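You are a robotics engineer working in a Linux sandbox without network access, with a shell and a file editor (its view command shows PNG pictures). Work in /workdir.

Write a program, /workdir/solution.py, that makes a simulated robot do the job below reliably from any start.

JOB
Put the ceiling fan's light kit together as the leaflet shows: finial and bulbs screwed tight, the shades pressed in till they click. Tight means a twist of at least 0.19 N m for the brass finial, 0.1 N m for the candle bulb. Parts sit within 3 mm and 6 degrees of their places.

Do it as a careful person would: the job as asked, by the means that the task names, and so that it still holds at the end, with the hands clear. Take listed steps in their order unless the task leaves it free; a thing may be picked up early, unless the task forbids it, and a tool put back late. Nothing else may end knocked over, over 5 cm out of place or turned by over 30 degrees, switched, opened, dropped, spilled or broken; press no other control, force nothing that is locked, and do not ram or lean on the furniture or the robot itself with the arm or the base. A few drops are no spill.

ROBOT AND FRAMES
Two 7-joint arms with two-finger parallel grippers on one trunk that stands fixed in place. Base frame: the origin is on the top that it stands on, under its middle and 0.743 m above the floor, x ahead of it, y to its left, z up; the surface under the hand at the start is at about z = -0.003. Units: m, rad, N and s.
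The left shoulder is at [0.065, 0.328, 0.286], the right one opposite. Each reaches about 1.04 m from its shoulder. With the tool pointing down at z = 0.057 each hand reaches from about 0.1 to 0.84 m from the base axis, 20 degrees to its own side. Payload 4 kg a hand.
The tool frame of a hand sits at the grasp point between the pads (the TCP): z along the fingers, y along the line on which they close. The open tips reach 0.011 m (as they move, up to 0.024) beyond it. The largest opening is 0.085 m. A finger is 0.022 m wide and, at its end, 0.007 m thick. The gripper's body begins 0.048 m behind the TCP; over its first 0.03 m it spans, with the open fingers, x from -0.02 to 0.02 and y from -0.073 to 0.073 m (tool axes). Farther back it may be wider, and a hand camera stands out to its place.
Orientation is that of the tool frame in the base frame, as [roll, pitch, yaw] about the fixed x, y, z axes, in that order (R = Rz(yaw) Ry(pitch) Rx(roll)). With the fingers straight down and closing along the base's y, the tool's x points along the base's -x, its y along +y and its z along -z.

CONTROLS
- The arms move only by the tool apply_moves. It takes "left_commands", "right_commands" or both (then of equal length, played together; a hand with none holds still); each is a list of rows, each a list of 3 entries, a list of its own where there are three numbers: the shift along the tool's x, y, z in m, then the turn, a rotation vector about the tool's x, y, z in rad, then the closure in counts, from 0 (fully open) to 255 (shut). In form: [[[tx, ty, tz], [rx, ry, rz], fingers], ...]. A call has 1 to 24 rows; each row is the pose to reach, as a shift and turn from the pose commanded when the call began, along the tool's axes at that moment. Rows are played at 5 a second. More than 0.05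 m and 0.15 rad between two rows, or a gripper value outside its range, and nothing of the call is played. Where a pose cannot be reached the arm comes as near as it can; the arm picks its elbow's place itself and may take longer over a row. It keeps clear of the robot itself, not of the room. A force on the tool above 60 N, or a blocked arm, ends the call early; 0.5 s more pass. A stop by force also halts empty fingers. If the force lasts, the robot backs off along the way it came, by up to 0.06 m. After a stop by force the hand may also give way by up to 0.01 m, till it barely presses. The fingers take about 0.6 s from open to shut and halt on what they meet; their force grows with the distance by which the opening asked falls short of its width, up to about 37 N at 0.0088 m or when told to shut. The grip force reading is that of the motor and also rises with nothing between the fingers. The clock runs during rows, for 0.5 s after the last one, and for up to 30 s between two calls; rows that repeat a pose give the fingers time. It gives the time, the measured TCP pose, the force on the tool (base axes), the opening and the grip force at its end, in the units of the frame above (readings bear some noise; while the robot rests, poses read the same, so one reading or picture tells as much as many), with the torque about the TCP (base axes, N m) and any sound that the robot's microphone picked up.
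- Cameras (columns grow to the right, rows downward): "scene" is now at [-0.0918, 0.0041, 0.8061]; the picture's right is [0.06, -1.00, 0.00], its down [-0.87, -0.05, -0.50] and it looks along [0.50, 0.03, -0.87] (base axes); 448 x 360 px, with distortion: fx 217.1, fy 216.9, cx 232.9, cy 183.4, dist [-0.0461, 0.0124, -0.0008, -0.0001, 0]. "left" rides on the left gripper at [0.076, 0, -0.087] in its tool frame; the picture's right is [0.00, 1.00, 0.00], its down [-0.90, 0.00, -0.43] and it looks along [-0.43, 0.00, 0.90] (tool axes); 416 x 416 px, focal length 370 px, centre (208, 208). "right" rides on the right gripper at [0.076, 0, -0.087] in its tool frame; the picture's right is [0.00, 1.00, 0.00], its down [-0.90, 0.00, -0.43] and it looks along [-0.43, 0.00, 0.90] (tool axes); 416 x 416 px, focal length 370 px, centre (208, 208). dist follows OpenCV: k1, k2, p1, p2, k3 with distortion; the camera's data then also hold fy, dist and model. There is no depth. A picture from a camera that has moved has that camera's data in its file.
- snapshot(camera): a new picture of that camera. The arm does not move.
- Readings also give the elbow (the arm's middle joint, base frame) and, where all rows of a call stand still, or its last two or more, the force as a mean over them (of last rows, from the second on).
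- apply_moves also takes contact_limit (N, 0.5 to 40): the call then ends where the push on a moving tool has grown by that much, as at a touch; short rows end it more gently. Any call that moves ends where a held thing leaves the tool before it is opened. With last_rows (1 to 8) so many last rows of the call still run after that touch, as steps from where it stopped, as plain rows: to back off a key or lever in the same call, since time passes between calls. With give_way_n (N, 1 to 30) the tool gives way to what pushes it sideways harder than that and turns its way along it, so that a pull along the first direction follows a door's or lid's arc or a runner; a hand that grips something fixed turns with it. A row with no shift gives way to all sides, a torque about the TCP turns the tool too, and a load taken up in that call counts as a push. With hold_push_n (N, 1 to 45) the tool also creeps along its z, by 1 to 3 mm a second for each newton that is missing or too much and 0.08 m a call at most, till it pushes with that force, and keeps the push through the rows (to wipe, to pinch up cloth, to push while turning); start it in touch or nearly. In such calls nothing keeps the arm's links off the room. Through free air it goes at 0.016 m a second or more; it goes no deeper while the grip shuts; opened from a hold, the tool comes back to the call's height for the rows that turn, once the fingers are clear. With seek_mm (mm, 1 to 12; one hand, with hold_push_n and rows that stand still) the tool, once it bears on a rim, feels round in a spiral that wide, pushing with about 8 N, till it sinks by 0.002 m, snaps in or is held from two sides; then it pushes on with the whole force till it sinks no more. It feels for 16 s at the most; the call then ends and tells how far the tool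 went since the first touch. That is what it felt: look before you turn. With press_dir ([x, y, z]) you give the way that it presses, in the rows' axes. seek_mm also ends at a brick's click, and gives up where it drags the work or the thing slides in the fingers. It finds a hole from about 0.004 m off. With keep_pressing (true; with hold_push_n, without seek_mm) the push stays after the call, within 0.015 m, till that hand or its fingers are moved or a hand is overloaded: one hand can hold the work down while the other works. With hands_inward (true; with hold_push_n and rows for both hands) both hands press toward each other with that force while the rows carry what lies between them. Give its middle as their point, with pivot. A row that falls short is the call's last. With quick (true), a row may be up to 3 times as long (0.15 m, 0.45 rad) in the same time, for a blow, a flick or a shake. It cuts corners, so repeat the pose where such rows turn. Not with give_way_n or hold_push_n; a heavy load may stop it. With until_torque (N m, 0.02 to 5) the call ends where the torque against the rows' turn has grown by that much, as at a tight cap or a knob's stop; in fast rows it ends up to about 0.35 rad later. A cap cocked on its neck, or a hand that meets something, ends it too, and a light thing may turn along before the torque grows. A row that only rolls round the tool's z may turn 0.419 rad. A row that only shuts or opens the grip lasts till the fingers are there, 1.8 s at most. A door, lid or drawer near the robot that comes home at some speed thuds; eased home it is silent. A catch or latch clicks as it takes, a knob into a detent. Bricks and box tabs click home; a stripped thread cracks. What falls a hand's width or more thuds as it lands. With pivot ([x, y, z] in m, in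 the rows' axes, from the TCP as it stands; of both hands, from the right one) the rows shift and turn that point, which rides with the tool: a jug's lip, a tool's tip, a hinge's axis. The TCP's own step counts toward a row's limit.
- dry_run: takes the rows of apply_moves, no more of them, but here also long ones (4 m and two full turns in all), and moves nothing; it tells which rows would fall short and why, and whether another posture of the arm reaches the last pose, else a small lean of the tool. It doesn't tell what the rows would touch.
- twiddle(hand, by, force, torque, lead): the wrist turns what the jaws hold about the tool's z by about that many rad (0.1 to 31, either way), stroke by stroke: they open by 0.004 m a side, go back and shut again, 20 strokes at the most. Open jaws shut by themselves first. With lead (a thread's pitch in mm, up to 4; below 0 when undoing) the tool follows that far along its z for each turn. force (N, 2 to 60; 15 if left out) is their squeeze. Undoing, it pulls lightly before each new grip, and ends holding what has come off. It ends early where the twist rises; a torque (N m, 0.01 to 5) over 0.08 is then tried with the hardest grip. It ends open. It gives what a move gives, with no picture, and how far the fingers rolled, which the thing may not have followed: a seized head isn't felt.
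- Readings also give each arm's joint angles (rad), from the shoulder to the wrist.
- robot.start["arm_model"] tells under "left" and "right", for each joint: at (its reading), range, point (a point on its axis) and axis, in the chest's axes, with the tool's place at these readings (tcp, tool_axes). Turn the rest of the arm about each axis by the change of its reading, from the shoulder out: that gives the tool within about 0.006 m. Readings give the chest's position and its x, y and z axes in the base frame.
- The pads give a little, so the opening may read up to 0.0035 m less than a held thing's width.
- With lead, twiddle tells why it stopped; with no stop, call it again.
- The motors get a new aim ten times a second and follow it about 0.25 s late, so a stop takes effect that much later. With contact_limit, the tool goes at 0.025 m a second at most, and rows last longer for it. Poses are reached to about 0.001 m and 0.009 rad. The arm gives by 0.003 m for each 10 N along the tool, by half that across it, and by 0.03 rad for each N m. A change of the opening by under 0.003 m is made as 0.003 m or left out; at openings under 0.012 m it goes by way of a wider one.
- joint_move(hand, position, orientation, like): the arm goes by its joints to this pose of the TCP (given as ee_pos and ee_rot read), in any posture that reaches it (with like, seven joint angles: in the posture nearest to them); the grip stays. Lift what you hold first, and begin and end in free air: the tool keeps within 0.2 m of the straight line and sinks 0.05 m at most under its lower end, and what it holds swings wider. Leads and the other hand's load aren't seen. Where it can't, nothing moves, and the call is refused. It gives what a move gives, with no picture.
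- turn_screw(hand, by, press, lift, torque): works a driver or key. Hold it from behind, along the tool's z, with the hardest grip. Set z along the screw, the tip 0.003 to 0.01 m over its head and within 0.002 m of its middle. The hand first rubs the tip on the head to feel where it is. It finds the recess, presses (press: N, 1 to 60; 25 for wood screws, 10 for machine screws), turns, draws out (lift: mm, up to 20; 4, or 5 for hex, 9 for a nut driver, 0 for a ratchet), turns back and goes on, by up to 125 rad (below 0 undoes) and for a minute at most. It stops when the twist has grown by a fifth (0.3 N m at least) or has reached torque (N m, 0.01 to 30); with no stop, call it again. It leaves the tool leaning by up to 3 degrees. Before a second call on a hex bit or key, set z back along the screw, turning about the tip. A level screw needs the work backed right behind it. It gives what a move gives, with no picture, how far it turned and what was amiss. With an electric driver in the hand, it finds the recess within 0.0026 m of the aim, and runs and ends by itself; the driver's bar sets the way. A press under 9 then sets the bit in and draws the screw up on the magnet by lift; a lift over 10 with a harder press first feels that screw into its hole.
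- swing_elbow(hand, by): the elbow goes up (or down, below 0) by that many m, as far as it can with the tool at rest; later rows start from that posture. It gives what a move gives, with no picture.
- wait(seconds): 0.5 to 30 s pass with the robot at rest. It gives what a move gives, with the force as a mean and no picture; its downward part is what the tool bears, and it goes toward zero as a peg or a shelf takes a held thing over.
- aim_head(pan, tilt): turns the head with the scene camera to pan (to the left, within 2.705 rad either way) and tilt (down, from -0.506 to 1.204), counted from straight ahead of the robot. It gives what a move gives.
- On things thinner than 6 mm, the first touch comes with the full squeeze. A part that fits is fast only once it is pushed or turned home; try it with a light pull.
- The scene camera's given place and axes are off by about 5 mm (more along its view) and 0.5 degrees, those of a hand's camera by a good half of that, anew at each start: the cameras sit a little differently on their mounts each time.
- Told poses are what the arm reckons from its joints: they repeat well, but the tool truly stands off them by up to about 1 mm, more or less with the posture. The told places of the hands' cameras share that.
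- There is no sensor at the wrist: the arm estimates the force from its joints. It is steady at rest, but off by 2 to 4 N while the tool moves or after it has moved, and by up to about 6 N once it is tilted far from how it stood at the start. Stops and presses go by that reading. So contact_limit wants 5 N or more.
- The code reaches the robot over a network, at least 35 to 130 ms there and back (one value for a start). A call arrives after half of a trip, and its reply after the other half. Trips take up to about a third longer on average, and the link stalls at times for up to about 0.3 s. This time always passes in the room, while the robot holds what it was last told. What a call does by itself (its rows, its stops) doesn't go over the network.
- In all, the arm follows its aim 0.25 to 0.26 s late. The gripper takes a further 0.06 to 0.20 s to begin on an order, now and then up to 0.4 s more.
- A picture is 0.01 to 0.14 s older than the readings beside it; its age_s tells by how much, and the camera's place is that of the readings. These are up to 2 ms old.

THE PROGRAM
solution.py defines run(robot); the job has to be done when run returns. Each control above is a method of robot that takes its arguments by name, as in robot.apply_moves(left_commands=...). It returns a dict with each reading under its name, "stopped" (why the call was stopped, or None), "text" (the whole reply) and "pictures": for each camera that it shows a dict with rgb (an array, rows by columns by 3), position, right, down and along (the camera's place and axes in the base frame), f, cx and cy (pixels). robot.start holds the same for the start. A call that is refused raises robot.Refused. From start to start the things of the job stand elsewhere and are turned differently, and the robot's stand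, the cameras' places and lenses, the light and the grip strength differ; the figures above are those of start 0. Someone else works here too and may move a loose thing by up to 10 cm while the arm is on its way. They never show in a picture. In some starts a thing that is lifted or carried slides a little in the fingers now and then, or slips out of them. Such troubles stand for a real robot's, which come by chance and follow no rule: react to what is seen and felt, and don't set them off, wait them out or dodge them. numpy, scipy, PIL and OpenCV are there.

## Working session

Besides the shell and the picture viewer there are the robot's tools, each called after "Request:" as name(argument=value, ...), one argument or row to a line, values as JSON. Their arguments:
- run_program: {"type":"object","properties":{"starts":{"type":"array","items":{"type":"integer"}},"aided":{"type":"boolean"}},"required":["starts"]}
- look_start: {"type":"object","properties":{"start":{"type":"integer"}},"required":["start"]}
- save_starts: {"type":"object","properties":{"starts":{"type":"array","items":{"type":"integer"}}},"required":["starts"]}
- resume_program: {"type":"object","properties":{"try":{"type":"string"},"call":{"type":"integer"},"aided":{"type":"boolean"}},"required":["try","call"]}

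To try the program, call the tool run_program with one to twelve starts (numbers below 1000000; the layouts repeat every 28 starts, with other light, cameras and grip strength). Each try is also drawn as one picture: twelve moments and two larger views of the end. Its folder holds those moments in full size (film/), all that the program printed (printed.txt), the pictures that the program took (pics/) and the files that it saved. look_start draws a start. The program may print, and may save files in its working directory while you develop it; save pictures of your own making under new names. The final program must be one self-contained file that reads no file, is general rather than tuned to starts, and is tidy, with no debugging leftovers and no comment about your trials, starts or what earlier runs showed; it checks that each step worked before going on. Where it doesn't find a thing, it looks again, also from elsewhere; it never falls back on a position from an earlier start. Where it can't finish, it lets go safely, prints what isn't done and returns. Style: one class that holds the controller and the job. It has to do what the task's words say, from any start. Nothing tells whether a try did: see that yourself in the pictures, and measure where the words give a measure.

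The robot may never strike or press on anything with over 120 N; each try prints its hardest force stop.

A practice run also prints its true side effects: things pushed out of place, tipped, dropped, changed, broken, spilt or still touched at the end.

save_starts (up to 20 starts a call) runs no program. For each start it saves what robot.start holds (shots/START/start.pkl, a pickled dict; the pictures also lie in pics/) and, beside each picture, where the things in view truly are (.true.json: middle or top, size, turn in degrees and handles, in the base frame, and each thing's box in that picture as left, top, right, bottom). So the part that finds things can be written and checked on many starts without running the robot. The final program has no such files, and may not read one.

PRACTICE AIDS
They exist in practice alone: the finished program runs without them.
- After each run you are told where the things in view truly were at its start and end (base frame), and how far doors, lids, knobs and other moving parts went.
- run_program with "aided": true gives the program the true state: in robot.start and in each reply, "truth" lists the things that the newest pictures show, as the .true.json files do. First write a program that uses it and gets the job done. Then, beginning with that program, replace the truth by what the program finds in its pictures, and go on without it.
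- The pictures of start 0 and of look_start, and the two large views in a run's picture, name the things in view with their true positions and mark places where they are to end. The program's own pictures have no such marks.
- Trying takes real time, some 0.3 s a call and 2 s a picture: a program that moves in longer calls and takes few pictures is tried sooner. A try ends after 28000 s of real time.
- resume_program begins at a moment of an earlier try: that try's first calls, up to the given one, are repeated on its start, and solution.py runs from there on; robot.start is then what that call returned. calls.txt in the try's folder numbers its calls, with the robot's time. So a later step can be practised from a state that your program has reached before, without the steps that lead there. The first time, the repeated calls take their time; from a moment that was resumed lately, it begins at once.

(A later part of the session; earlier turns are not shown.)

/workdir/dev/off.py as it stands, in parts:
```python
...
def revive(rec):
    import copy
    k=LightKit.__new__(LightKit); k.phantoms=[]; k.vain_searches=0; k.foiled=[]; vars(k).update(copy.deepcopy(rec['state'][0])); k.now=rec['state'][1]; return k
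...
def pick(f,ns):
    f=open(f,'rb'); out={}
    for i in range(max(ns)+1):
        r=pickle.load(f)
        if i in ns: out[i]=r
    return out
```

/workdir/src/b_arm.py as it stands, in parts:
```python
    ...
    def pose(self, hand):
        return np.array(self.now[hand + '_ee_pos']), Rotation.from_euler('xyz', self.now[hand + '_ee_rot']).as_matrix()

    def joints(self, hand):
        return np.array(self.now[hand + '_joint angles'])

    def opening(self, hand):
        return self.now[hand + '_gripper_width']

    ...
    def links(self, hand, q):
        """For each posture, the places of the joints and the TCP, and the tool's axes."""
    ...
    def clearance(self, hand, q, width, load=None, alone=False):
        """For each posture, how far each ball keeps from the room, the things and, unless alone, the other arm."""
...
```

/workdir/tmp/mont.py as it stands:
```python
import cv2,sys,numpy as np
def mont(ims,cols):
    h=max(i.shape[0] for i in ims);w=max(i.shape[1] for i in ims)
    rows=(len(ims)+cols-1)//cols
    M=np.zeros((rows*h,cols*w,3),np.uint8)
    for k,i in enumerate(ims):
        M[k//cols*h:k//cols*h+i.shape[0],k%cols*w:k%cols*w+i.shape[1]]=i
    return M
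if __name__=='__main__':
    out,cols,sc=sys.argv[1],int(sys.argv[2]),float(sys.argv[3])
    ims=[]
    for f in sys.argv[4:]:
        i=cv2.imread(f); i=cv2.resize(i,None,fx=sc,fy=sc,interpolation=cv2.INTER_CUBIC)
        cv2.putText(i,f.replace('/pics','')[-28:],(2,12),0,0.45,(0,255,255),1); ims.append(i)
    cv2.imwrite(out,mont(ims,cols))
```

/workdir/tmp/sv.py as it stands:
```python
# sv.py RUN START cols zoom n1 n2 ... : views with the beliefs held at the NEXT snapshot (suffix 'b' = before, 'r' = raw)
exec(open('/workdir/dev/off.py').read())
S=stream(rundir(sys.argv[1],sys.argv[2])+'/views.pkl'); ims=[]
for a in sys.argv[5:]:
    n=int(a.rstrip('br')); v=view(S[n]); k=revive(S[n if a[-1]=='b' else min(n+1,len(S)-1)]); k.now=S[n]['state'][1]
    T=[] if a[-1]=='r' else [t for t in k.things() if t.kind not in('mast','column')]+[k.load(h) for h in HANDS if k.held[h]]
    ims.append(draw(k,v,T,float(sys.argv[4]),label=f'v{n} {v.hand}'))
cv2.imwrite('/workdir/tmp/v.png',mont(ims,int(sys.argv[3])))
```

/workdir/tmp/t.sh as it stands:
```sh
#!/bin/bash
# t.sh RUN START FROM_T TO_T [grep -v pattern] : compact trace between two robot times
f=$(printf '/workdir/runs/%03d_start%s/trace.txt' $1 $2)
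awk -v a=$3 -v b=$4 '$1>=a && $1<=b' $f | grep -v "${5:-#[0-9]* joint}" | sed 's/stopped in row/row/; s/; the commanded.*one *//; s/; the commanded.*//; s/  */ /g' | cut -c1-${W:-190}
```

```bash
cd /workdir && for s in 292 298 305; do echo == $s; grep -n -m1 -B26 "fitter is not where" runs/059_start$s/trace.txt | sed 's/stopped in row/row/; s/; the commanded.*//; s/  */ /g' | cut -c1-200; done
```

```text
== 292
1138-1978.9 157 #749 apply l [0.5056, 0.1059, 0.1053] F[-1.6, 2.3, 0.8] M-0.4 w0.0717 rows16 
1139-1978.9 157 off [ 0.3 -0.2 -0.7]
1140-1980.7 157 #750 apply l [0.505, 0.1063, 0.0892] F[-2.2, 2.7, 5.1] M-0.44 w0.0717 rows6 
1141-1980.7 157 off [-0.3 0.2 1.5]
1142-1980.7 157 has_dropped <shade [0.5077 0.1077 0.081 ] [-0. -0. 1.] 0.00> 2 -> True
1143-1980.7 157 snap right v135 [0.429 0.004 0.395] [ 0.29 0.4 -0.87]
1144-1980.7 157 fitter <fitter [0.5308 0.1973 0.0484] [0.25 0.97 0. ] 0.67> [v135] [-0. -0. -0.2]
1145-1980.7 157 gauge <shade [0.508 0.1084 0.081 ] [0. 0. 1.] 0.84> 2 [v135] -> True
1146-1980.7 157 has_dropped <shade [0.508 0.1084 0.081 ] [0. 0. 1.] 0.84> 2 -> True
1147-1980.7 157 >let_go left 0.0822
1148-1983.2 157 #752 apply l [0.505, 0.1062, 0.0892] F[-1.8, 2.5, 3.5] M-0.43 w0.0833 rows2 
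1149-1984.7 157 #753 apply l [0.4491, 0.0824, 0.0886] F[-1.0, 2.9, 2.3] M-0.62 w0.0833 rows4 
1150-1984.7 157 off [-0.6 -0.5 -0.7]
1151-1984.7 157 snap right v136 [0.429 0.004 0.395] [ 0.29 0.4 -0.87]
1152-1984.7 158 fitter <fitter [0.5308 0.1973 0.0484] [0.25 0.97 0. ] 0.67> [v136] [-0. -0. -0.2]
1153-1984.7 158 gauge <shade [0.508 0.1085 0.0809] [0. 0. 1.] 0.85> 2 [v136] -> True
1154-1984.7 158 has_dropped <shade [0.508 0.1085 0.0809] [0. 0. 1.] 0.85> 2 -> True
1155-1984.7 158 STEP at call 754 scale 0.975 table -0.0022
1156-1984.7 158 >press shade 2
1157-1991.2 158 #755 joint l [0.4674, 0.4, 0.2753] dq 0.01 q[ 0.98 0.79 0.45 2.23 -1.83 -1.28 -1.49] 
1158-1994.0 158 #756 joint l [0.6386, 0.3318, 0.1998] dq 0.02 q[ 0.6 0.57 0.35 2.05 -1.38 -0.55 -1.1 ] 
1159-1996.9 159 #757 joint l [0.6846, 0.2875, 0.2896] dq 0.05 q[ 0.17 0.34 0.17 1.86 -0.88 0.15 -0.72] 
1160-2001.8 159 #758 joint l [0.3259, 0.4916, 0.4523] dq 0.08 q[-0.47 -0.1 0.08 1.5 0.01 1.6 0.08] 
1161-2017.2 159 #759 joint r [0.5072, 0.1096, 0.2053] dq 0.03 q[ 0.78 0.85 0.03 0.87 -0.02 1.42 -2.33] 
1162-2018.5 159 #760 apply r [0.5072, 0.1096, 0.2053] F[-0.6, -0.1, 0.8] M0.0 w0.0399 rows2 
1163-2018.5 159 snap right v137 [0.507 0.033 0.292] [-0. 0.43 -0.9 ]
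1164:2018.5 159 !check_fitter RuntimeError('the fitter is not where it was')
== 298
655-1140.6 121 #422 apply l [0.4245, 0.0508, 0.1251] F[-0.4, 0.5, -1.5] M-0.37 w0.0289 rows1 
656-1141.5 121 #423 apply l [0.4243, 0.0511, 0.1219] F[-0.5, 1.1, -0.7] M-0.41 w0.0289 rows1 
657-1143.1 121 #424 apply l [0.4245, 0.0512, 0.1103] F[-2.5, 1.9, 3.8] M-0.56 w0.0289 rows5 
658-1143.1 121 off [0.1 0. 1.7]
659-1143.1 121 has_dropped <bulb [0.4397 0.0625 0.0878] [0. 0. 1.] 0.00> 2 -> True
660-1143.1 121 snap right v86 [ 0.588 -0.139 0.168] [-0.56 0.77 -0.29]
661-1143.1 121 fitter <fitter [0.5262 0.0506 0.0481] [ 0.99 -0.14 0. ] 0.61> [v86] [-0. 0. -0.2]
662-1143.1 121 gauge <bulb [0.4402 0.0625 0.0882] [-0. 0. 1.] 0.66> 2 [v86] -> True
663-1143.1 121 has_dropped <bulb [0.4402 0.0625 0.0882] [-0. 0. 1.] 0.66> 2 -> True
664-1143.1 121 >let_go left 0.0405
665-1145.3 121 #426 apply l [0.4245, 0.0512, 0.1103] F[-1.6, 2.1, -0.4] M-0.57 w0.0411 rows2 
666-1146.8 121 #427 apply l [0.3923, 0.0253, 0.1519] F[0.6, 2.0, -1.1] M-0.42 w0.0411 rows4 
667-1146.8 121 off [ 0. -0. -1.9]
668-1146.8 121 snap right v87 [ 0.588 -0.139 0.167] [-0.56 0.77 -0.29]
669-1146.8 122 fitter <fitter [0.5262 0.0506 0.048 ] [ 0.99 -0.14 0. ] 0.60> [v87] [ 0. -0. -0.2]
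670-1146.8 122 gauge <bulb [0.4399 0.0623 0.0887] [0. 0. 1.] 0.73> 2 [v87] -> True
671-1146.8 122 has_dropped <bulb [0.4399 0.0623 0.0887] [0. 0. 1.] 0.73> 2 -> True
672-1146.8 122 STEP at call 428 scale 0.923 table -0.0027
673-1146.8 122 >screw bulb 2
674-1146.8 122 >hold_fitter 2 [0.4401 0.0626 0.1081] 0.0430
675-1150.2 122 #429 joint r [0.6328, -0.2732, 0.4785] dq 0.03 q[-0.14 0.23 0.03 1.3 -0.58 1.12 -0.22] 
676-1152.8 122 #430 joint r [0.3256, -0.4918, 0.4512] dq 0.03 q[-0.52 -0.1 0.03 1.5 0. 1.6 -0.86] 
677-1154.2 122 #431 apply l [0.3925, 0.0255, 0.1515] F[0.8, 2.2, -0.9] M-0.41 w0.0605 rows2 
678-1158.3 122 #432 joint l [0.5902, 0.2478, 0.0646] dq 0.01 q[ 0.47 0.76 0.46 1.68 -0.44 0.66 -1.16] 
679-1160.7 122 #433 joint l [0.5454, 0.1842, 0.0917] dq 0.01 q[-0.13 0.88 0.01 1.59 -0.86 1.13 -0.73] 
680-1160.7 122 snap left v88 [0.562 0.299 0.099] [-0.13 -0.93 -0.33]
681:1160.7 122 !check_fitter RuntimeError('the fitter is not where it was')
== 305
567-1049.1 115 #370 apply r [0.4689, -0.0284, 0.1185] F[2.6, -3.1, -1.1] M0.45 w0.0301 rows1 
568-1049.9 115 #371 apply r [0.4677, -0.0287, 0.1154] F[2.7, -3.3, -0.2] M0.39 w0.0301 rows1 
569-1051.5 115 #372 apply r [0.4682, -0.029, 0.1022] F[1.5, -2.6, 1.5] M0.54 w0.0301 rows5 
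570-1051.5 115 off [-0. -0.4 1. ]
571-1051.5 115 has_dropped <bulb [ 0.4822 -0.035 0.0882] [ 0.01 -0. 1. ] 0.00> 3 -> True
572-1051.5 115 snap left v75 [0.404 0.206 0.17 ] [ 0.29 -0.91 -0.29]
573-1051.5 115 fitter <fitter [0.4283 0.0383 0.0447] [0.81 0.58 0. ] 0.64> [v75] [ 0. -0. -0.]
574-1051.5 115 gauge <bulb [ 0.4812 -0.035 0.0883] [ 0. -0.01 1. ] 0.70> 3 [v75] -> True
575-1051.5 115 has_dropped <bulb [ 0.4812 -0.035 0.0883] [ 0. -0.01 1. ] 0.70> 3 -> True
576-1051.5 115 >let_go right 0.0417
577-1053.2 115 #374 apply r [0.4678, -0.0281, 0.1009] F[1.3, -2.4, -1.1] M0.51 w0.042 rows2 
578-1054.6 115 #375 apply r [0.4141, -0.0065, 0.1179] F[2.6, -2.1, -1.3] M0.43 w0.042 rows4 
579-1054.6 115 snap left v76 [0.404 0.206 0.17 ] [ 0.29 -0.91 -0.29]
580-1054.6 116 fitter <fitter [0.4283 0.0384 0.0448] [0.81 0.58 0. ] 0.66> [v76] [ 0. -0. -0.]
581-1054.6 116 gauge <bulb [ 0.4813 -0.0346 0.0885] [-0.01 -0.01 1. ] 0.73> 3 [v76] -> True
582-1054.6 116 has_dropped <bulb [ 0.4813 -0.0346 0.0885] [-0.01 -0.01 1. ] 0.73> 3 -> True
583-1054.6 116 STEP at call 376 scale 0.958 table -0.0054
584-1054.6 116 >screw bulb 3
585-1054.6 116 >hold_fitter 3 [ 0.4811 -0.0349 0.1086] 0.0442
586-1058.7 117 #377 joint r [0.6997, -0.004, 0.1529] dq 0.03 q[ 1. 0.89 0.41 1.59 -1.64 -0.45 0.28] 
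587-1061.5 117 #378 joint r [0.8892, -0.281, 0.3538] dq 0.04 q[ 0.25 0.68 0.29 1.32 -1.2 0.06 0.14] 
588-1066.7 117 #379 joint r [0.3258, -0.4922, 0.4521] dq 0.04 q[-0.51 -0.1 0.04 1.5 0. 1.6 0.49] 
589-1068.1 117 #380 apply l [0.4615, 0.1168, 0.1214] F[-6.9, 2.3, 1.4] M0.76 w0.0619 rows2 
590-1070.2 117 #381 joint l [0.4946, 0.152, 0.2088] dq 0.01 q[-0.13 0.87 0.01 1.43 -0.86 1.64 -2.64] 
591-1076.6 117 #382 joint l [0.5329, 0.1288, 0.089] dq 0.02 q[ 0.04 1.03 -0.02 1.21 -0.61 1.45 -0.7 ] 
592-1076.6 117 snap left v77 [0.605 0.22 0.097] [-0.58 -0.74 -0.33]
593:1076.6 117 !check_fitter RuntimeError('the fitter is not where it was')
```

```bash
cd /workdir && cat > tmp/y1.py <<'E'
exec(open('/workdir/dev/off.py').read())
np.set_printoptions(precision=2)
for st,v,h,goal in ((292,136,'left',[0.98,0.79,0.45,2.23,-1.83,-1.28,-1.49]),(298,87,'left',[0.47,0.76,0.46,1.68,-0.44,0.66,-1.16]),(305,76,'right',[1.,0.89,0.41,1.59,-1.64,-0.45,0.28])):
    k=revive(pick(f'runs/059_start{st}/views.pkl',[v])[v]); a=k.joints(h); q=np.linspace(a,goal,15)
    print(st,a,goal); print((k.clearance(h,q,k.opening(h),alone=True).min(1)*1e3).round()); j=k.links(h,q)[0]; print(j[::2,7].T); print(k.pose(h)[0],k.now[h+'_elbow'],j[0,3])
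print(k.arms['left'].axes,k.arms['left'].ranges)
E
python3 tmp/y1.py; grep -E "^(41[0-9]|42[0-7]) l" runs/059_start298/joints.txt | cut -c1-130; W=170 tmp/t.sh 59 298 1080 1140 xxx | grep -v off
```

```text
292 [ 1.71  1.39  0.55  1.94 -1.98 -1.02  0.09] [0.98, 0.79, 0.45, 2.23, -1.83, -1.28, -1.49]
[-91. -73. -55. -38. -20.  -6.  -6.   0.  10.  22.  25.  25.  25.  25.  25.]
[[0.45 0.47 0.48 0.49 0.49 0.49 0.48 0.47]
 [0.08 0.12 0.16 0.21 0.26 0.3  0.35 0.4 ]
 [0.09 0.12 0.15 0.17 0.2  0.23 0.25 0.28]]
[0.45 0.08 0.09] [0.0088, -0.0808, 0.3592] [ 0.01 -0.08  0.36]
298 [ 1.78  0.85  0.95  1.78  0.12  0.88 -1.73] [0.47, 0.76, 0.46, 1.68, -0.44, 0.66, -1.16]
[-99. -81. -52. -23.   4.   4.   5.  11.  -5. -19.  -6.   8.  25.  25.  25.]
[[0.39 0.42 0.45 0.48 0.5  0.53 0.56 0.59]
 [0.03 0.05 0.08 0.11 0.13 0.17 0.2  0.25]
 [0.15 0.13 0.1  0.08 0.07 0.06 0.06 0.06]]
[0.39 0.03 0.15] [-0.0, 0.0148, 0.5581] [-0.    0.01  0.56]
305 [ 1.78  1.1   0.58  1.87 -2.17 -0.93  0.48] [1.0, 0.89, 0.41, 1.59, -1.64, -0.45, 0.28]
[-74. -74. -65. -52. -36. -19.  -1.   3.   7.  16.  25.  25.  25.  25.  25.]
[[ 0.41  0.45  0.49  0.53  0.57  0.61  0.66  0.7 ]
 [-0.01  0.01  0.02  0.02  0.03  0.02  0.01 -0.  ]
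 [ 0.12  0.11  0.1   0.1   0.11  0.12  0.13  0.15]]
[ 0.41 -0.01  0.12] [-0.0121, 0.041, 0.4721] [-0.01  0.04  0.47]
[[ 0.  0. -1.]
 [ 0.  1. -0.]
 [-0.  0.  1.]
 [ 0.  1. -0.]
 [-0.  0.  1.]
 [ 0.  1. -0.]
 [-0.  0.  1.]] [[-3.05  3.05]
 [-2.2   2.2 ]
 [-3.05  3.05]
 [ 0.03  2.53]
 [-3.05  3.05]
 [-2.04  2.04]
 [-3.05  3.05]]
410 l [ 1.361  0.691  0.333  1.939  0.421  1.079 -0.073] [0.1221, 0.0669, 0.6091] [ 0.264  0.636 -0.726] ["left joints allow a tur
411 l [ 1.58   0.693  0.672  1.857  0.358  0.993 -0.932] [0.064, 0.0579, 0.6071] [ 0.422  0.534 -0.732] ["left joints allow a turn
412 l [ 1.773  0.756  1.037  1.782  0.199  0.901 -1.663] [0.0102, 0.042, 0.5881] [ 0.561  0.432 -0.706] ["left joints allow a turn
416 l [ 1.723  0.899  0.96   1.84   0.133  0.74  -1.724] [0.0179, 0.0002, 0.5442] [ 0.56   0.433 -0.706] ["left joints allow a tur
422 l [ 1.693  0.894  0.93   1.829  0.12   0.747 -1.702] [0.0271, -0.0001, 0.545] [ 0.536  0.432 -0.725] ["left joints allow a tur
423 l [ 1.7    0.906  0.934  1.834  0.119  0.738 -1.71 ] [0.0249, -0.0027, 0.541] [ 0.543  0.434 -0.719] ["left joints allow a tur
424 l [ 1.686  0.922  0.918  1.838  0.108  0.716 -1.712] [0.0289, -0.007, 0.5357] [ 0.537  0.432 -0.725] ["left joints allow a tur
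426 l [ 1.686  0.922  0.918  1.84   0.108  0.716 -1.712] [0.0289, -0.007, 0.5357] [ 0.537  0.432 -0.725] ["left joints allow a tur
427 l [ 1.784  0.855  0.951  1.778  0.12   0.878 -1.728] [-0.0, 0.0148, 0.5581] [ 0.537  0.431 -0.725] ["left joints allow a turn 
1080.0 117 #395 joint r [0.5636, -0.279, 0.3339] dq 0.02 q[ 0.37 0.47 0.01 1.25 0.44 1.48 -0.22] 
1083.1 117 #396 joint r [0.3256, -0.4914, 0.4521] dq 0.03 q[-0.52 -0.1 0.03 1.5 0. 1.6 -0.23] 
1086.6 117 #397 joint l [0.2932, 0.301, 0.0847] dq 0.06 q[-0.51 0.91 0.06 1.99 -0.55 1.28 -2.47] 
1088.0 117 #398 apply l [0.2931, 0.301, 0.0849] F[-2.1, -3.2, 1.0] M0.33 w0.0853 rows2 
1088.0 117 snap left v79 [0.266 0.368 0.176] [ 0. -0.7 -0.72]
1100.8 117 #400 joint l [0.3104, 0.1609, 0.1073] dq 0.02 q[ 0.6 0.75 0.02 1.69 -0.01 1.35 1.57] 
1100.8 117 snap left v80 [0.312 0.067 0.176] [-0.22 0.67 -0.71]
1100.8 117 refit <board [0.269 0.2027 0.0027] [ 0.98 -0.21 0. ] 0.76> [v79 v80] True
1100.8 117 refit <bulb [0.2657 0.2149 0.018 ] [-0.49 -0.87 0.07] 0.76> [v79 v80] True
1100.8 118 refit <bulb [0.2657 0.2149 0.0179] [-0.49 -0.87 0.08] 0.78> [v79 v80] True
1100.8 118 plans <bulb [0.2657 0.2149 0.0179] [-0.49 -0.87 0.08] 0.78> 21 [plan(7.3 left direct=True z=[ 0.08 0.7 -0.71] lean=45)]
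1103.3 118 #402 apply l [0.3105, 0.161, 0.1073] F[-1.7, 2.2, 1.3] M-0.03 w0.0347 rows2 
1106.4 118 #403 joint l [0.2558, 0.151, 0.078] dq 0.02 q[ 1.15 0.79 -0.02 1.91 0.4 1.19 0.78] 
1106.4 118 snap left v81 [0.202 0.049 0.093] [ 0.33 0.86 -0.38]
1106.4 118 refit <bulb [0.2653 0.2136 0.018 ] [-0.49 -0.87 0.03] 0.79> [v79 v80 v81] True
1107.4 118 #405 apply l [0.2565, 0.1605, 0.0652] F[-2.4, 2.9, -1.3] M-0.52 w0.0347 rows1 
1109.9 118 #406 apply l [0.2613, 0.1919, 0.035] F[-2.2, 0.1, 0.1] M-0.47 w0.0347 rows9 
1111.1 118 #407 apply l [0.2614, 0.1918, 0.0351] F[-2.1, 0.0, 0.0] M-0.49 w0.0289 rows2 
1112.0 118 #408 apply l [0.2612, 0.1919, 0.0402] F[-2.2, 0.6, -1.4] M-0.63 w0.0289 rows1 
1113.6 118 #409 apply l [0.2609, 0.1916, 0.0953] F[-0.8, -0.1, -0.4] M-0.51 w0.0289 rows5 
1113.6 118 >set_in left
1116.9 118 #410 apply l [0.3206, 0.1429, 0.1189] F[-1.1, 0.9, -1.8] M-0.51 w0.0289 rows13 
1120.1 118 #411 apply l [0.3765, 0.0943, 0.1588] F[-1.3, 2.2, -2.4] M-0.57 w0.0289 rows13 
1123.1 118 #412 apply l [0.4245, 0.0523, 0.2103] F[-1.5, 2.4, -1.8] M-0.63 w0.0289 rows12 
1126.3 119 #413 joint r [0.5406, -0.1607, 0.3426] dq 0.02 q[-0.03 0.28 -0.02 1.61 -0.68 1.11 -0.08] 
1127.8 119 #414 joint r [0.5552, -0.1218, 0.2564] dq 0.02 q[ 0.06 0.41 -0.02 1.73 -0.79 0.88 0.05] 
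1127.8 119 snap right v82 [ 0.609 -0.198 0.325] [-0.22 0.66 -0.72]
1127.8 119 fitter <fitter [0.5263 0.0501 0.0482] [ 0.99 -0.13 0. ] 0.63> [v82] [-0. 0. -0.2]
1129.4 119 #416 apply l [0.4259, 0.0514, 0.1326] F[-0.7, 1.8, -1.3] M-0.47 w0.0289 rows3 
1133.1 119 #417 joint r [0.5465, 0.0009, 0.1831] dq 0.02 q[ 0.25 1.06 0.02 0.85 -0.74 1.7 0.38] 
1133.1 119 snap right v83 [ 0.653 -0.005 0.227] [-0.81 0.26 -0.52]
1138.0 120 #419 joint r [0.5198, -0.0453, 0.1658] dq 0.01 q[ 0.17 0.92 0. 1.21 -0.73 1.49 -0.86] 
1138.0 120 snap right v84 [ 0.588 -0.139 0.168] [-0.56 0.77 -0.29]
1138.0 120 snap left v85 [0.42 0.046 0.25 ] [ 0.26 0.21 -0.94]
1138.0 120 fitter <fitter [0.5258 0.0509 0.0473] [ 0.99 -0.13 0. ] 0.67> [v83 v84 v85] [-0.1 0.6 -0. ] [-0.2 -0.2 -0.3] [ 0.2 -0.5 0.3]
1138.0 121 refit <bulb [0.4416 0.0626 0.1113] [-0.03 0. 1. ] 0.72> [v83 v84 v85] True
1138.0 121 measure_load left [v83 v84 v85] -> <bulb [0.4415 0.0625 0.1114] [-0.03 0. 1. ] 0.72>
```

```bash
cd /workdir && echo == 296; grep -n -m1 -B24 -A22 "not to be made out" runs/059_start296/trace.txt | grep -v " off " | sed 's/stopped in row/row/; s/; the commanded.*//; s/  */ /g' | cut -c1-190; echo == 298; grep -n -m1 -B9 -A8 "left the tool" runs/059_start298/trace.txt | sed 's/stopped in row/row/; s/; the commanded.*//; s/  */ /g' | cut -c1-190
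```

```text
== 296
255- 519.4 139 #149 apply r [0.1931, 0.266, 0.0337] F[-1.5, -0.2, -0.5] M0.04 w0.0276 rows1 
257- 521.0 139 #150 apply r [0.1935, 0.2683, 0.0917] F[-0.6, 0.1, -1.1] M-0.09 w0.0267 rows5 
259- 521.0 139 >set_in right
260- 524.4 139 #151 apply r [0.2797, 0.2291, 0.1597] F[0.2, 0.3, -3.0] M-0.07 w0.0267 rows14 thud, thud
261- 527.6 139 #152 apply r [0.3506, 0.1792, 0.2228] F[-0.1, 1.5, -2.9] M-0.14 w0.026 rows13 
262- 530.8 139 #153 apply r [0.5122, 0.0936, 0.1846] F[-1.0, 1.2, -3.3] M0.03 w0.026 rows13 
263- 536.6 140 #154 joint l [0.5586, 0.3066, 0.2098] dq 0.02 q[-0.44 0.66 -0.02 1.62 -0.87 1.26 0.47] 
264- 538.0 140 #155 apply l [0.5585, 0.3065, 0.2096] F[0.4, -1.8, -1.7] M-0.07 w0.0853 rows2 
265- 538.0 140 snap left v46 [0.617 0.397 0.255] [-0.26 -0.81 -0.52]
266- 538.0 140 fitter <fitter [0.5166 0.0881 0.0476] [0.3 0.95 0. ] 0.57> [v46] [-0. 0. 0.]
267- 539.4 140 #157 apply r [0.5149, 0.0926, 0.1213] F[-0.4, 1.1, -3.2] M0.05 w0.026 rows3 
268- 545.4 140 #158 joint l [0.5762, 0.3106, 0.1815] dq 0.01 q[-0.58 1.04 -0. 1.67 -1.31 1.57 -1.19] 
269- 549.9 140 #159 joint l [0.4861, 0.2706, 0.1432] dq 0.01 q[-0.5 1.17 0.01 1.56 -1.01 1.74 -2.5 ] 
270- 549.9 140 snap left v47 [0.428 0.359 0.191] [ 0.29 -0.91 -0.3 ]
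271- 554.9 141 #161 joint l [0.5765, 0.3101, 0.182] dq 0.02 q[-0.6 1.03 -0.03 1.67 -1.29 1.55 -1.2 ] 
272- 560.8 141 #162 joint l [0.5459, 0.2617, 0.1729] dq 0.01 q[-0.43 0.82 -0.01 1.68 -1.04 1.34 0.59] 
273- 560.8 141 snap left v48 [0.606 0.36 0.19 ] [-0.29 -0.91 -0.29]
274- 560.8 141 snap right v49 [0.465 0.181 0.177] [ 0.35 -0.61 -0.71]
275- 560.8 142 fitter <fitter [0.5158 0.0874 0.0476] [0.3 0.95 0. ] 0.45> [v47 v48 v49] [-0.2 0. -0.3] [-0.2 -0.1 0.1] [0.4 0. 0.3]
276- 560.8 142 refit <finial [0.5187 0.0855 0.1108] [ 0.02 -0.03 1. ] 0.39> [v47 v48 v49] True
277- 560.8 143 refit <finial [0.519 0.0852 0.1106] [ 0.05 -0.08 1. ] 0.38> [v47 v48 v49] True
278- 560.8 143 refit <finial [0.5186 0.0856 0.1109] [0. 0.01 1. ] 0.39> [v47 v48 v49] True
279: 560.8 143 !measure_load RuntimeError('the finial is not to be made out in the hand')
280- 560.8 143 !set_in RuntimeError('the finial is not to be made out in the hand')
281- 560.8 143 >take_stock
282- 560.8 143 >withdraw
283- 564.5 143 #165 apply r [0.5145, 0.093, 0.1889] F[-0.4, -0.5, -2.4] M-0.18 w0.026 rows5 
285- 568.2 143 #166 apply r [0.4426, 0.0911, 0.1906] F[0.5, 0.1, -3.1] M-0.09 w0.026 rows15 
286- 571.9 143 #167 apply r [0.4317, 0.0462, 0.2262] F[-0.1, 0.8, -3.2] M-0.08 w0.026 rows15 
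287- 575.6 143 #168 apply r [0.4888, -0.0798, 0.2871] F[-0.3, -0.3, -2.4] M-0.06 w0.026 rows15 
288- 579.1 143 #169 apply r [0.5011, -0.2135, 0.3418] F[1.4, 0.1, -1.9] M-0.1 w0.026 rows15 
289- 582.7 143 #170 apply r [0.4706, -0.3349, 0.3873] F[1.7, 1.3, -2.0] M-0.04 w0.0265 rows15 
290- 586.4 143 #171 apply r [0.4052, -0.4315, 0.4249] F[0.9, 0.8, -3.3] M-0.1 w0.0265 rows15 
291- 589.7 143 #172 apply r [0.3266, -0.4913, 0.4518] F[0.7, 0.6, -3.2] M-0.11 w0.0265 rows14 
292- 593.5 143 #173 joint l [0.326, 0.4917, 0.4516] dq 0.05 q[-0.5 -0.1 0.04 1.5 0.01 1.6 0.58] 
293- 596.2 143 #174 joint l [0.5607, 0.1522, 0.3861] dq 0.03 q[ 0.15 0.33 -0.03 1.28 -0.28 1.29 0.23] 
294- 596.2 143 snap left v50 [0.614 0.156 0.49 ] [-0.22 -0.15 -0.96]
295- 601.3 144 #176 joint l [0.3999, 0.0036, 0.3648] dq 0.02 q[ 0.8 0.38 -0.02 1.21 0.09 1.55 1.69] 
296- 601.3 144 snap left v51 [ 0.333 -0.046 0.446] [ 0.4 0.3 -0.87]
297- 601.3 144 refit <fitter [0.5158 0.0889 0.0473] [0.3 0.95 0. ] 0.65> [v50 v51] True
298- 605.8 144 #178 joint l [0.3257, 0.4912, 0.4512] dq 0.04 q[-0.51 -0.1 0.03 1.5 0. 1.6 1.68] 
299- 605.8 144 STEP at call 178 scale 0.966 table -0.0023
300- 605.8 144 >set_in right
301- 608.9 144 #179 apply r [0.431, -0.4268, 0.4262] F[0.8, -0.9, -2.6] M-0.17 w0.026 rows13 
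== 298
532- 924.8 94 gauge <bulb [0.4478 0.1514 0.0896] [-0.01 -0.01 1. ] 0.63> 1 [v70] -> True
533- 924.8 94 has_dropped <bulb [0.4478 0.1514 0.0896] [-0.01 -0.01 1. ] 0.63> 1 -> True
534- 924.8 94 STEP at call 341 scale 0.923 table -0.0027
535- 924.8 94 >screw bulb 1
536- 924.8 94 >hold_fitter 1 [0.4477 0.1513 0.1083] 0.0430
537- 933.6 99 #342 joint l [0.5088, 0.1819, 0.0406] dq 0.08 q[ 0.75 0.69 0.32 2.14 -1.73 -0.12 0.35] 
538- 933.6 99 !call Refused('it found no way there; nothing moved')
539- 933.6 99 !call Refused('it found no way there; nothing moved')
540- 933.6 99 !call Refused('it found no way there; nothing moved')
541: 938.5 102 #343 joint l [0.4963, 0.1466, 0.0716] dq 0.35 q[ 0.8 0.62 0.18 2.15 -1.69 -0.33 0.52] stopped (left hand): the held thing left the tool
542- 938.5 102 !hold_fitter RuntimeError('the left arm was stopped: stopped (left hand): the held thing left the tool
543- 938.5 102 !screw RuntimeError('the left arm was stopped: stopped (left hand): the held thing left the tool
544- 938.5 102 >take_stock
545- 938.5 102 >withdraw
546- 938.5 102 >let_go left 0.0394
547- 939.5 102 #344 apply l [0.5007, 0.154, 0.0695] F[-1.7, 0.1, 18.3] M-0.34 w0.0394 rows2 
548- 941.1 102 #345 apply l [0.4702, 0.1472, 0.1129] F[0.1, 1.5, -3.4] M-0.35 w0.0394 rows5 
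549- 941.1 102 off [-1.2 1.5 -8.3]
```

```bash
cd /workdir && W=175 tmp/t.sh 59 296 380 522 "off" | tail -62; python3 tmp/sv.py 59 296 3 1.2 47r 48r 49r 47 48 49
```

```text
 440.9 128 >set_in left
 444.3 128 #116 apply l [0.2881, 0.4457, 0.0833] F[0.6, -0.3, -1.4] M-0.08 w0.0332 rows14 
 447.4 128 #117 apply l [0.381, 0.4269, 0.0814] F[2.2, 1.3, -2.4] M-0.12 w0.0332 rows13 
 450.6 128 #118 apply l [0.4707, 0.2728, 0.1198] F[-0.2, -0.4, -2.6] M-0.1 w0.0332 rows13 
 453.7 128 #119 apply l [0.5146, 0.0931, 0.1916] F[-0.1, -0.9, -0.5] M0.07 w0.0332 rows13 
 457.1 128 #120 joint r [0.464, -0.0669, 0.2698] dq 0.01 q[ 0.43 0.3 0.01 1.68 -0.3 0.96 -2.16] 
 457.1 128 snap right v37 [ 0.433 -0.162 0.328] [ 0.21 0.66 -0.72]
 457.1 129 fitter <fitter [0.5137 0.0883 0.0479] [0.3 0.95 0. ] 0.69> [v37] [ 0. 0. -0.]
 458.5 129 #122 apply l [0.5133, 0.0935, 0.1275] F[0.4, -0.8, 0.0] M-0.01 w0.0332 rows3 
 462.8 129 #123 joint r [0.5721, 0.0082, 0.1637] dq 0.03 q[ 0.22 1.08 -0.03 0.86 -0.72 1.58 -1.05] 
 462.8 129 snap right v38 [ 0.639 -0.086 0.166] [-0.56 0.77 -0.3 ]
 467.3 129 #125 joint r [0.6772, -0.0184, 0.4556] dq 0.05 q[ 0.04 0.51 -0.06 1.6 -1.77 1. -1.05] 
 471.2 129 #126 joint r [0.4828, 0.001, 0.1725] dq 0.01 q[ 0.25 0.59 0.01 1.96 -1.36 0.81 -2.17] 
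 471.2 129 snap right v39 [ 0.4 -0.066 0.218] [ 0.5 0.69 -0.52]
 471.2 129 snap left v40 [0.514 0.204 0.165] [-0. -0.82 -0.57]
 471.2 130 fitter <fitter [0.5152 0.0884 0.048 ] [0.3 0.95 0. ] 0.68> [v38 v39 v40] [ 0.5 -0.4 -0.3] [-0.1 -0.3 -0.5] [-0.4 0.7 0.7]
 471.2 131 refit <cover [0.5126 0.0877 0.104 ] [-0.01 -0.01 1. ] 0.61> [v38 v39 v40] True
 471.2 132 refit <cover [0.5126 0.0877 0.104 ] [-0.02 -0.01 1. ] 0.62> [v38 v39 v40] True
 471.2 133 measure_load left [v38 v39 v40] -> <cover [0.5126 0.0876 0.1039] [-0.02 -0.01 1. ] 0.62>
 475.2 133 #129 apply l [0.5174, 0.0941, 0.1213] F[0.5, -2.3, -0.3] M-0.2 w0.0332 rows1 
 475.9 133 #130 apply l [0.5153, 0.0947, 0.1163] F[0.2, -2.1, -2.0] M-0.1 w0.0332 rows1 
 479.2 133 #131 apply l [0.5173, 0.0942, 0.0787] F[1.2, 0.3, 2.6] M-0.11 w0.0332 rows14 
 479.2 133 has_dropped <cover [0.5159 0.0882 0.0548] [0. 0. 1.] 0.00> None -> True
 479.2 133 snap right v41 [ 0.4 -0.066 0.218] [ 0.5 0.69 -0.52]
 479.2 133 fitter <fitter [0.5153 0.0889 0.0484] [0.3 0.95 0. ] 0.67> [v41] [-0. -0. -0.2]
 479.2 133 gauge <cover [0.5156 0.0885 0.0557] [-0. 0.01 1. ] 0.52> None [v41] -> True
 479.2 133 has_dropped <cover [0.5156 0.0885 0.0557] [-0. 0.01 1. ] 0.52> None -> True
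 479.2 133 >let_go left 0.0437
 480.7 133 #133 apply l [0.517, 0.0939, 0.077] F[2.1, -0.1, -1.0] M-0.28 w0.044 rows2 
 482.3 133 #134 apply l [0.5183, 0.1247, 0.1289] F[1.1, -1.6, -0.3] M-0.11 w0.044 rows5 
 482.3 133 snap right v42 [ 0.4 -0.066 0.218] [ 0.5 0.69 -0.52]
 482.3 133 fitter <fitter [0.5153 0.0891 0.0483] [0.3 0.95 0. ] 0.68> [v42] [-0. -0. -0.2]
 482.3 133 gauge <cover [0.5156 0.0887 0.056 ] [-0.01 -0.02 1. ] 0.53> None [v42] -> True
 482.3 133 has_dropped <cover [0.5156 0.0887 0.056 ] [-0.01 -0.02 1. ] 0.53> None -> True
 482.3 133 STEP at call 135 scale 0.966 table -0.0023
 482.3 133 STEP at call 135 scale 0.966 table -0.0023
 482.3 133 >fetch <finial [0.1932 0.2637 0.0194] [ 0.07 -0.02 1. ] 0.63>
 482.3 134 plans <finial [0.1932 0.2637 0.0194] [ 0.07 -0.02 1. ] 0.63> 4 [plan(18.4 right direct=True z=[-0.07 0.02 -1. ] lean=0)]
 485.9 134 #136 joint l [0.3253, 0.4916, 0.4513] dq 0.09 q[-0.46 -0.1 0.08 1.5 0.01 1.6 -1.21] 
 489.6 134 #137 joint r [0.2036, 0.2283, 0.1029] dq 0.02 q[ 1.22 0.69 0.02 1.64 -0.39 0.6 -2.16] 
 489.6 134 snap right v43 [0.234 0.133 0.161] [-0.22 0.66 -0.72]
 496.5 134 #139 joint r [0.1968, 0.2784, 0.1091] dq 0.03 q[ 1.33 0.98 -0.03 0.92 0.02 1.32 -0.1 ] 
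 496.5 134 snap right v44 [0.223 0.357 0.189] [-0.15 -0.47 -0.87]
 496.5 134 refit <bulb [0.2546 0.2954 0.046 ] [ 0. -0. 1.] 0.79> [v43 v44] True
 496.5 134 refit <finial [0.1941 0.2661 0.0175] [0.11 0.11 0.99] 0.47> [v43 v44] True
 496.5 136 found no board
 496.5 137 found no bulb
 496.5 139 found no board
 496.5 139 refit <finial [0.1936 0.2652 0.0188] [0.3 0.43 0.85] 0.52> [v43 v44] True
 496.5 139 plans <finial [0.1936 0.2652 0.0188] [0.3 0.43 0.85] 0.52> 5 [plan(18.3 right direct=True z=[-0.07 -0.2 -0.98] lean=20)]
 503.4 139 #141 apply r [0.1968, 0.2783, 0.1092] F[-0.6, 0.1, -0.4] M-0.04 w0.0308 rows2 
 508.5 139 #142 joint r [0.3291, 0.0257, 0.0943] dq 0.03 q[ 1.16 1.11 -0.05 1.06 0.41 1.76 1.38] 
 512.8 139 #143 joint r [0.1954, 0.2782, 0.1375] dq 0.01 q[ 1.34 1.1 0. 0.58 -0.03 1.67 2.64] 
 513.9 139 #144 joint r [0.1967, 0.2786, 0.0878] dq 0.01 q[ 1.33 1.14 -0.01 0.66 -0.02 1.55 2.64] 
 513.9 139 snap right v45 [0.152 0.241 0.187] [ 0.22 0.13 -0.97]
 513.9 139 refit <finial [0.1936 0.2652 0.019 ] [0.29 0.43 0.85] 0.50> [v43 v44 v45] True
 514.7 139 #146 apply r [0.197, 0.2749, 0.0732] F[0.1, -0.3, 0.1] M-0.03 w0.0308 rows1 
 517.2 139 #147 apply r [0.1936, 0.2663, 0.0299] F[0.3, 0.5, 3.2] M-0.05 w0.0308 rows10 
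 518.4 139 #148 apply r [0.1931, 0.2671, 0.0303] F[-0.4, 1.1, 3.0] M-0.06 w0.028 rows2 
 519.4 139 #149 apply r [0.1931, 0.266, 0.0337] F[-1.5, -0.2, -0.5] M0.04 w0.0276 rows1 
 521.0 139 #150 apply r [0.1935, 0.2683, 0.0917] F[-0.6, 0.1, -1.1] M-0.09 w0.0267 rows5 
 521.0 139 >set_in right
```

View /workdir/tmp/v.png

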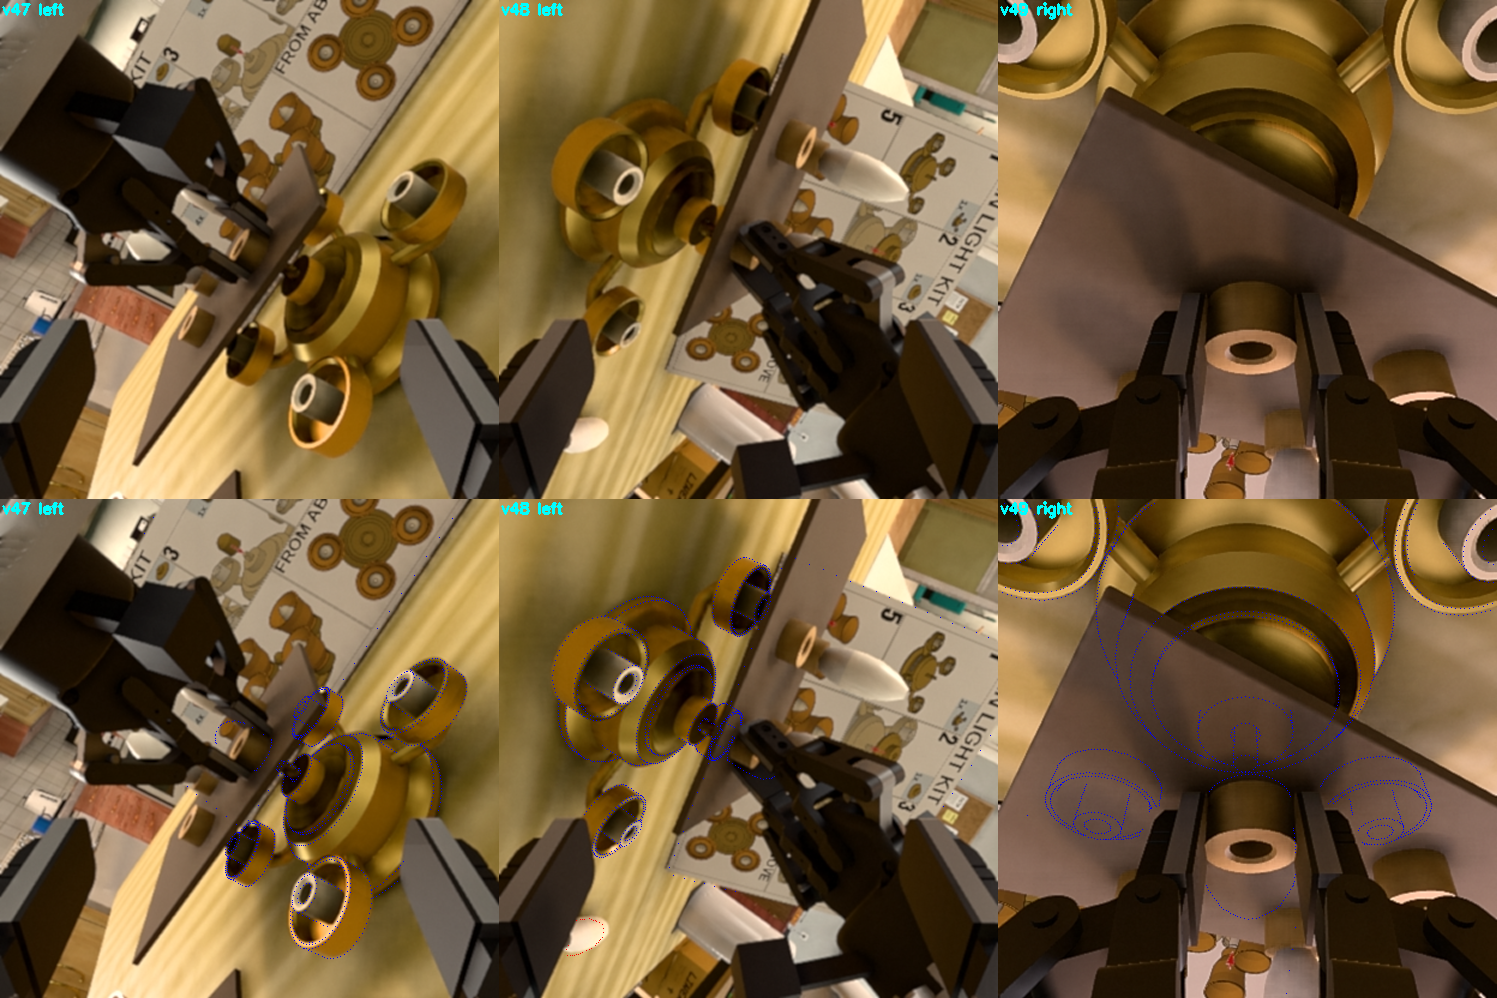

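```bash
cd /workdir && W=150 tmp/t.sh 59 296 0 440 "off\|#[0-9]* joint\|#[0-9]* apply.*rows2\|snap " | cut -d' ' -f2- | head -120
```

```text
0.0 0 >get_ready
1.2 0 #1 apply l [0.4324, 0.3298, 0.3599] F[0.8, 0.0, -0.2] M-0.15 w0.0853 rows1 
2.0 0 #2 apply r [0.3753, -0.0221, 0.3602] F[0.7, 0.1, -1.3] M-0.14 w0.0853 rows1 
41.0 6 found <fitter [0.515 0.0884 0.05 ] [0.3 0.95 0. ] 0.64>
41.0 12 found <leaflet [ 0.4472 -0.0947 0.0512] [0.99 0.13 0. ] 0.60>
95.8 14 >search [..]
104.8 23 found <board [0.2889 0.1962 0.0035] [ 1. -0.01 0. ] 0.51>
104.8 24 found <cover [0.3234 0.2729 0.0148] [-0.03 0.05 1. ] 0.62>
104.8 29 found no shade
104.8 34 found <bulb [0.2473 0.046 0.0092] [-0.39 -0.91 0.15] 0.61>
104.8 34 found <bulb [0.2176 0.2064 0.0168] [ 0.35 -0.94 0.02] 0.57>
104.8 40 found <finial [0.2415 0.2741 0.0186] [-0.04 -0.02 1. ] 0.62>
144.0 49 found <shade [0.753 0.1533 0.0465] [-0. 0.01 1. ] 0.79>
144.0 49 found <shade [0.7392 0.2785 0.0468] [0. 0.01 1. ] 0.79>
144.0 49 found <shade [0.9072 0.2695 0.047 ] [-0. 0. 1.] 0.67>
144.0 49 found <shade [0.87 0.1107 0.0462] [0.01 0.01 1. ] 0.67>
144.0 50 found no bulb
167.8 57 found no bulb
186.2 57 refit <shade [0.7522 0.1544 0.0451] [-0. 0. 1.] 0.76> [v16 v17] True
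186.2 57 refit <shade [0.7386 0.2797 0.045 ] [-0. -0.01 1. ] 0.81> [v16 v17] True
186.2 57 refit <shade [0.9061 0.2704 0.0452] [0. 0. 1.] 0.67> [v16 v17] True
186.2 59 found no bulb
200.3 62 found no bulb
219.6 63 refit <bulb [0.2458 0.0473 0.0108] [-0.37 -0.93 -0. ] 0.74> [v20 v21] True
219.6 70 found no bulb
241.3 70 refit <board [0.29 0.1971 0.0035] [ 1. -0. 0.] 0.50> [v22 v23] True
241.3 70 refit <cover [0.3239 0.273 0.0125] [-0. 0.05 1. ] 0.65> [v22 v23] True
241.3 70 refit <bulb [0.2192 0.2072 0.0193] [ 0.33 -0.94 0.08] 0.64> [v22 v23] True
241.3 70 refit <finial [0.2422 0.2743 0.0187] [-0.02 -0.01 1. ] 0.59> [v22 v23] True
241.3 73 found no bulb
261.1 73 refit <bulb [0.2149 0.2082 0.018 ] [ 0.33 -0.94 0. ] 0.67> [v24 v25] True
261.1 76 found no bulb
289.9 79 found no bulb
299.0 79 STEP at call 81 scale 0.966 table -0.0023
299.0 79 >secure_bulb
299.0 79 >fetch <bulb [0.2149 0.2082 0.018 ] [ 0.33 -0.94 0. ] 0.67>
299.0 80 plans <bulb [0.2149 0.2082 0.018 ] [ 0.33 -0.94 0. ] 0.67> 14 [plan(7.2 left direct=True z=[ 0.11 0.64 -0.76] lean=55)]
314.3 80 refit <board [0.29 0.1971 0.0035] [ 1. -0. 0.] 0.50> [v28 v29] False
314.3 80 refit <bulb [0.2149 0.2082 0.018 ] [ 0.33 -0.94 0. ] 0.67> [v28 v29] False
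314.3 80 refit <finial [0.2422 0.2743 0.0187] [-0.02 -0.01 1. ] 0.59> [v28 v29] False
314.3 83 found no board
314.3 85 found no bulb
314.3 87 found no board
314.3 89 found no finial
314.3 89 STEP at call 85 scale 0.966 table -0.0023
314.3 89 >secure_bulb
314.3 89 STEP at call 85 scale 0.966 table -0.0023
314.3 89 >fetch <cover [0.3239 0.273 0.0125] [-0. 0.05 1. ] 0.65>
314.3 89 plans <cover [0.3239 0.273 0.0125] [-0. 0.05 1. ] 0.65> 7 [plan(16.6 right direct=True z=[ 0. -0.05 -1. ] lean=0)]
345.5 90 refit <cover [0.3239 0.273 0.0125] [-0. 0.05 1. ] 0.65> [v30 v31] False
345.5 92 found no board
345.5 92 found no cover
345.5 94 found <bulb [0.256 0.2954 0.0459] [ 0. -0. 1.] 0.78>
345.5 94 found <bulb [0.224 0.3607 0.0509] [-0.09 0.07 -0.99] 0.73>
345.5 95 found no board
345.5 97 found no finial
345.5 97 STEP at call 92 scale 0.966 table -0.0023
345.5 97 >search [cover] [[0.3239 0.2724 0.002 ] [0.2426 0.2745 0.0019]] [ 0.0187 -0.0036]
363.8 97 refit <bulb [0.255 0.2957 0.048 ] [-0.02 0.02 1. ] 0.69> [v32 v33] True
363.8 97 refit <bulb [0.2227 0.3609 0.051 ] [-0.06 0.05 -1. ] 0.48> [v32 v33] True
363.8 104 found no board
363.8 105 found <cover [0.1964 0.4136 0.0154] [ 0.04 -0.05 1. ] 0.75>
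363.8 107 found no bulb
363.8 113 found no board
363.8 118 found <finial [0.1932 0.2637 0.0194] [ 0.07 -0.02 1. ] 0.63>
363.8 118 found <finial [0.1236 0.3783 0.0221] [-0. 0.02 1. ] 0.62>
363.8 118 found <finial [0.1593 0.3292 0.0186] [ 0.52 -0.31 0.8 ] 0.59>
391.1 118 >fetch <cover [0.1964 0.4136 0.0154] [ 0.04 -0.05 1. ] 0.75>
391.1 118 plans <cover [0.1964 0.4136 0.0154] [ 0.04 -0.05 1. ] 0.75> 6 [plan(13.4 right direct=True z=[-0.03 0.31 -0.95] lean=15)]
408.7 119 refit <bulb [0.2227 0.3619 0.0529] [ 0. 0. -1.] 0.57> [v34 v35] True
408.7 119 refit <cover [0.1973 0.4137 0.0145] [ 0.03 -0.03 1. ] 0.76> [v34 v35] True
408.7 123 found no board
408.7 124 found no bulb
408.7 127 found no board
408.7 128 refit <cover [0.1973 0.4137 0.0145] [ 0.03 -0.03 1. ] 0.76> [v34 v35] True
408.7 128 plans <cover [0.1973 0.4137 0.0145] [ 0.03 -0.03 1. ] 0.76> 6 [plan(13.6 left direct=True z=[-0.38 -0.33 -0.87] lean=30)]
433.8 128 refit <cover [0.1974 0.4138 0.0144] [ 0.03 -0.02 1. ] 0.77> [v34 v35 v36] True
434.6 128 #111 apply l [0.2183, 0.4314, 0.0773] F[1.4, -0.3, 0.4] M-0.16 w0.0416 rows1 
437.2 128 #112 apply l [0.2014, 0.4171, 0.0376] F[1.3, 0.1, -1.9] M-0.1 w0.0416 rows10 
439.4 128 #114 apply l [0.2015, 0.4168, 0.0427] F[0.9, -0.2, -1.5] M-0.34 w0.0332 rows1 
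```

```bash
cd /workdir && python3 tmp/sv.py 59 296 4 0.95 10r 11r 22 23 24 25 28 29 30r 31r 32r 33r;  W=150 tmp/t.sh 59 296 261 315 "off\|found\|refit" | cut -d' ' -f2-
```

```text
261.1 73 #71 joint r [0.183, 0.027, 0.2771] dq 0.04 q[ 1. 0.18 0.04 1.82 -0.37 1.16 -1.44] 
261.1 73 snap right v25 [ 0.264 -0.032 0.335] [-0.57 0.41 -0.71]
268.8 76 #73 joint r [0.3259, -0.4923, 0.4516] dq 0.02 q[-0.53 -0.1 0.02 1.5 -0. 1.6 -1.44] 
276.8 76 #74 joint r [0.068, -0.1099, 0.3473] dq 0.04 q[ 0.94 -0.28 -0.03 2.03 -0.39 1.43 1.04] 
276.8 76 snap right v26 [ 0.073 -0.057 0.45 ] [-0.16 -0.22 -0.96]
282.4 77 #76 joint r [0.1815, -0.4537, 0.3356] dq 0.20 q[-0.6 -0.04 0.18 1.88 0.01 1.68 -0.48] 
288.3 77 #77 joint r [-0.1584, -0.3447, 0.3783] dq 0.14 q[-2.4 0.21 0.14 1.72 0.41 1.92 -1.95] 
289.9 77 #78 joint r [-0.1388, -0.296, 0.301] dq 0.14 q[-2.48 0.2 0.14 2.01 0.44 1.64 -2. ] 
289.9 77 snap right v27 [-0.188 -0.298 0.405] [ 0.4 0.3 -0.87]
295.5 79 #80 joint r [-0.1781, -0.4191, 0.381] dq 0.06 q[-1.74 0.09 0.01 2.1 0.81 1.74 -2.8 ] 
299.0 79 #81 joint r [0.3264, -0.4914, 0.4518] dq 0.00 q[-0.55 -0.1 -0. 1.5 0. 1.6 -2. ] 
299.0 79 STEP at call 81 scale 0.966 table -0.0023
299.0 79 >secure_bulb
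299.0 79 >fetch <bulb [0.2149 0.2082 0.018 ] [ 0.33 -0.94 0. ] 0.67>
299.0 80 plans <bulb [0.2149 0.2082 0.018 ] [ 0.33 -0.94 0. ] 0.67> 14 [plan(7.2 left direct=True z=[ 0.11 0.64 -0.76] lean=55)]
302.5 80 #82 joint l [0.284, 0.19, 0.1088] dq 0.03 q[ 0.29 0.66 -0.03 1.9 -0.2 1.2 1.34] 
302.5 80 snap left v28 [0.339 0.115 0.178] [-0.56 0.41 -0.72]
314.3 80 #84 joint l [0.2509, 0.2968, 0.0876] dq 0.03 q[-0.6 0.87 -0.02 2.12 -0.47 1.16 -2.46] thud, thud
314.3 80 snap left v29 [0.223 0.362 0.18 ] [-0.01 -0.68 -0.73]
314.3 89 STEP at call 85 scale 0.966 table -0.0023
314.3 89 >secure_bulb
314.3 89 STEP at call 85 scale 0.966 table -0.0023
314.3 89 >fetch <cover [0.3239 0.273 0.0125] [-0. 0.05 1. ] 0.65>
314.3 89 plans <cover [0.3239 0.273 0.0125] [-0. 0.05 1. ] 0.65> 7 [plan(16.6 right direct=True z=[ 0. -0.05 -1. ] lean=0)]
```

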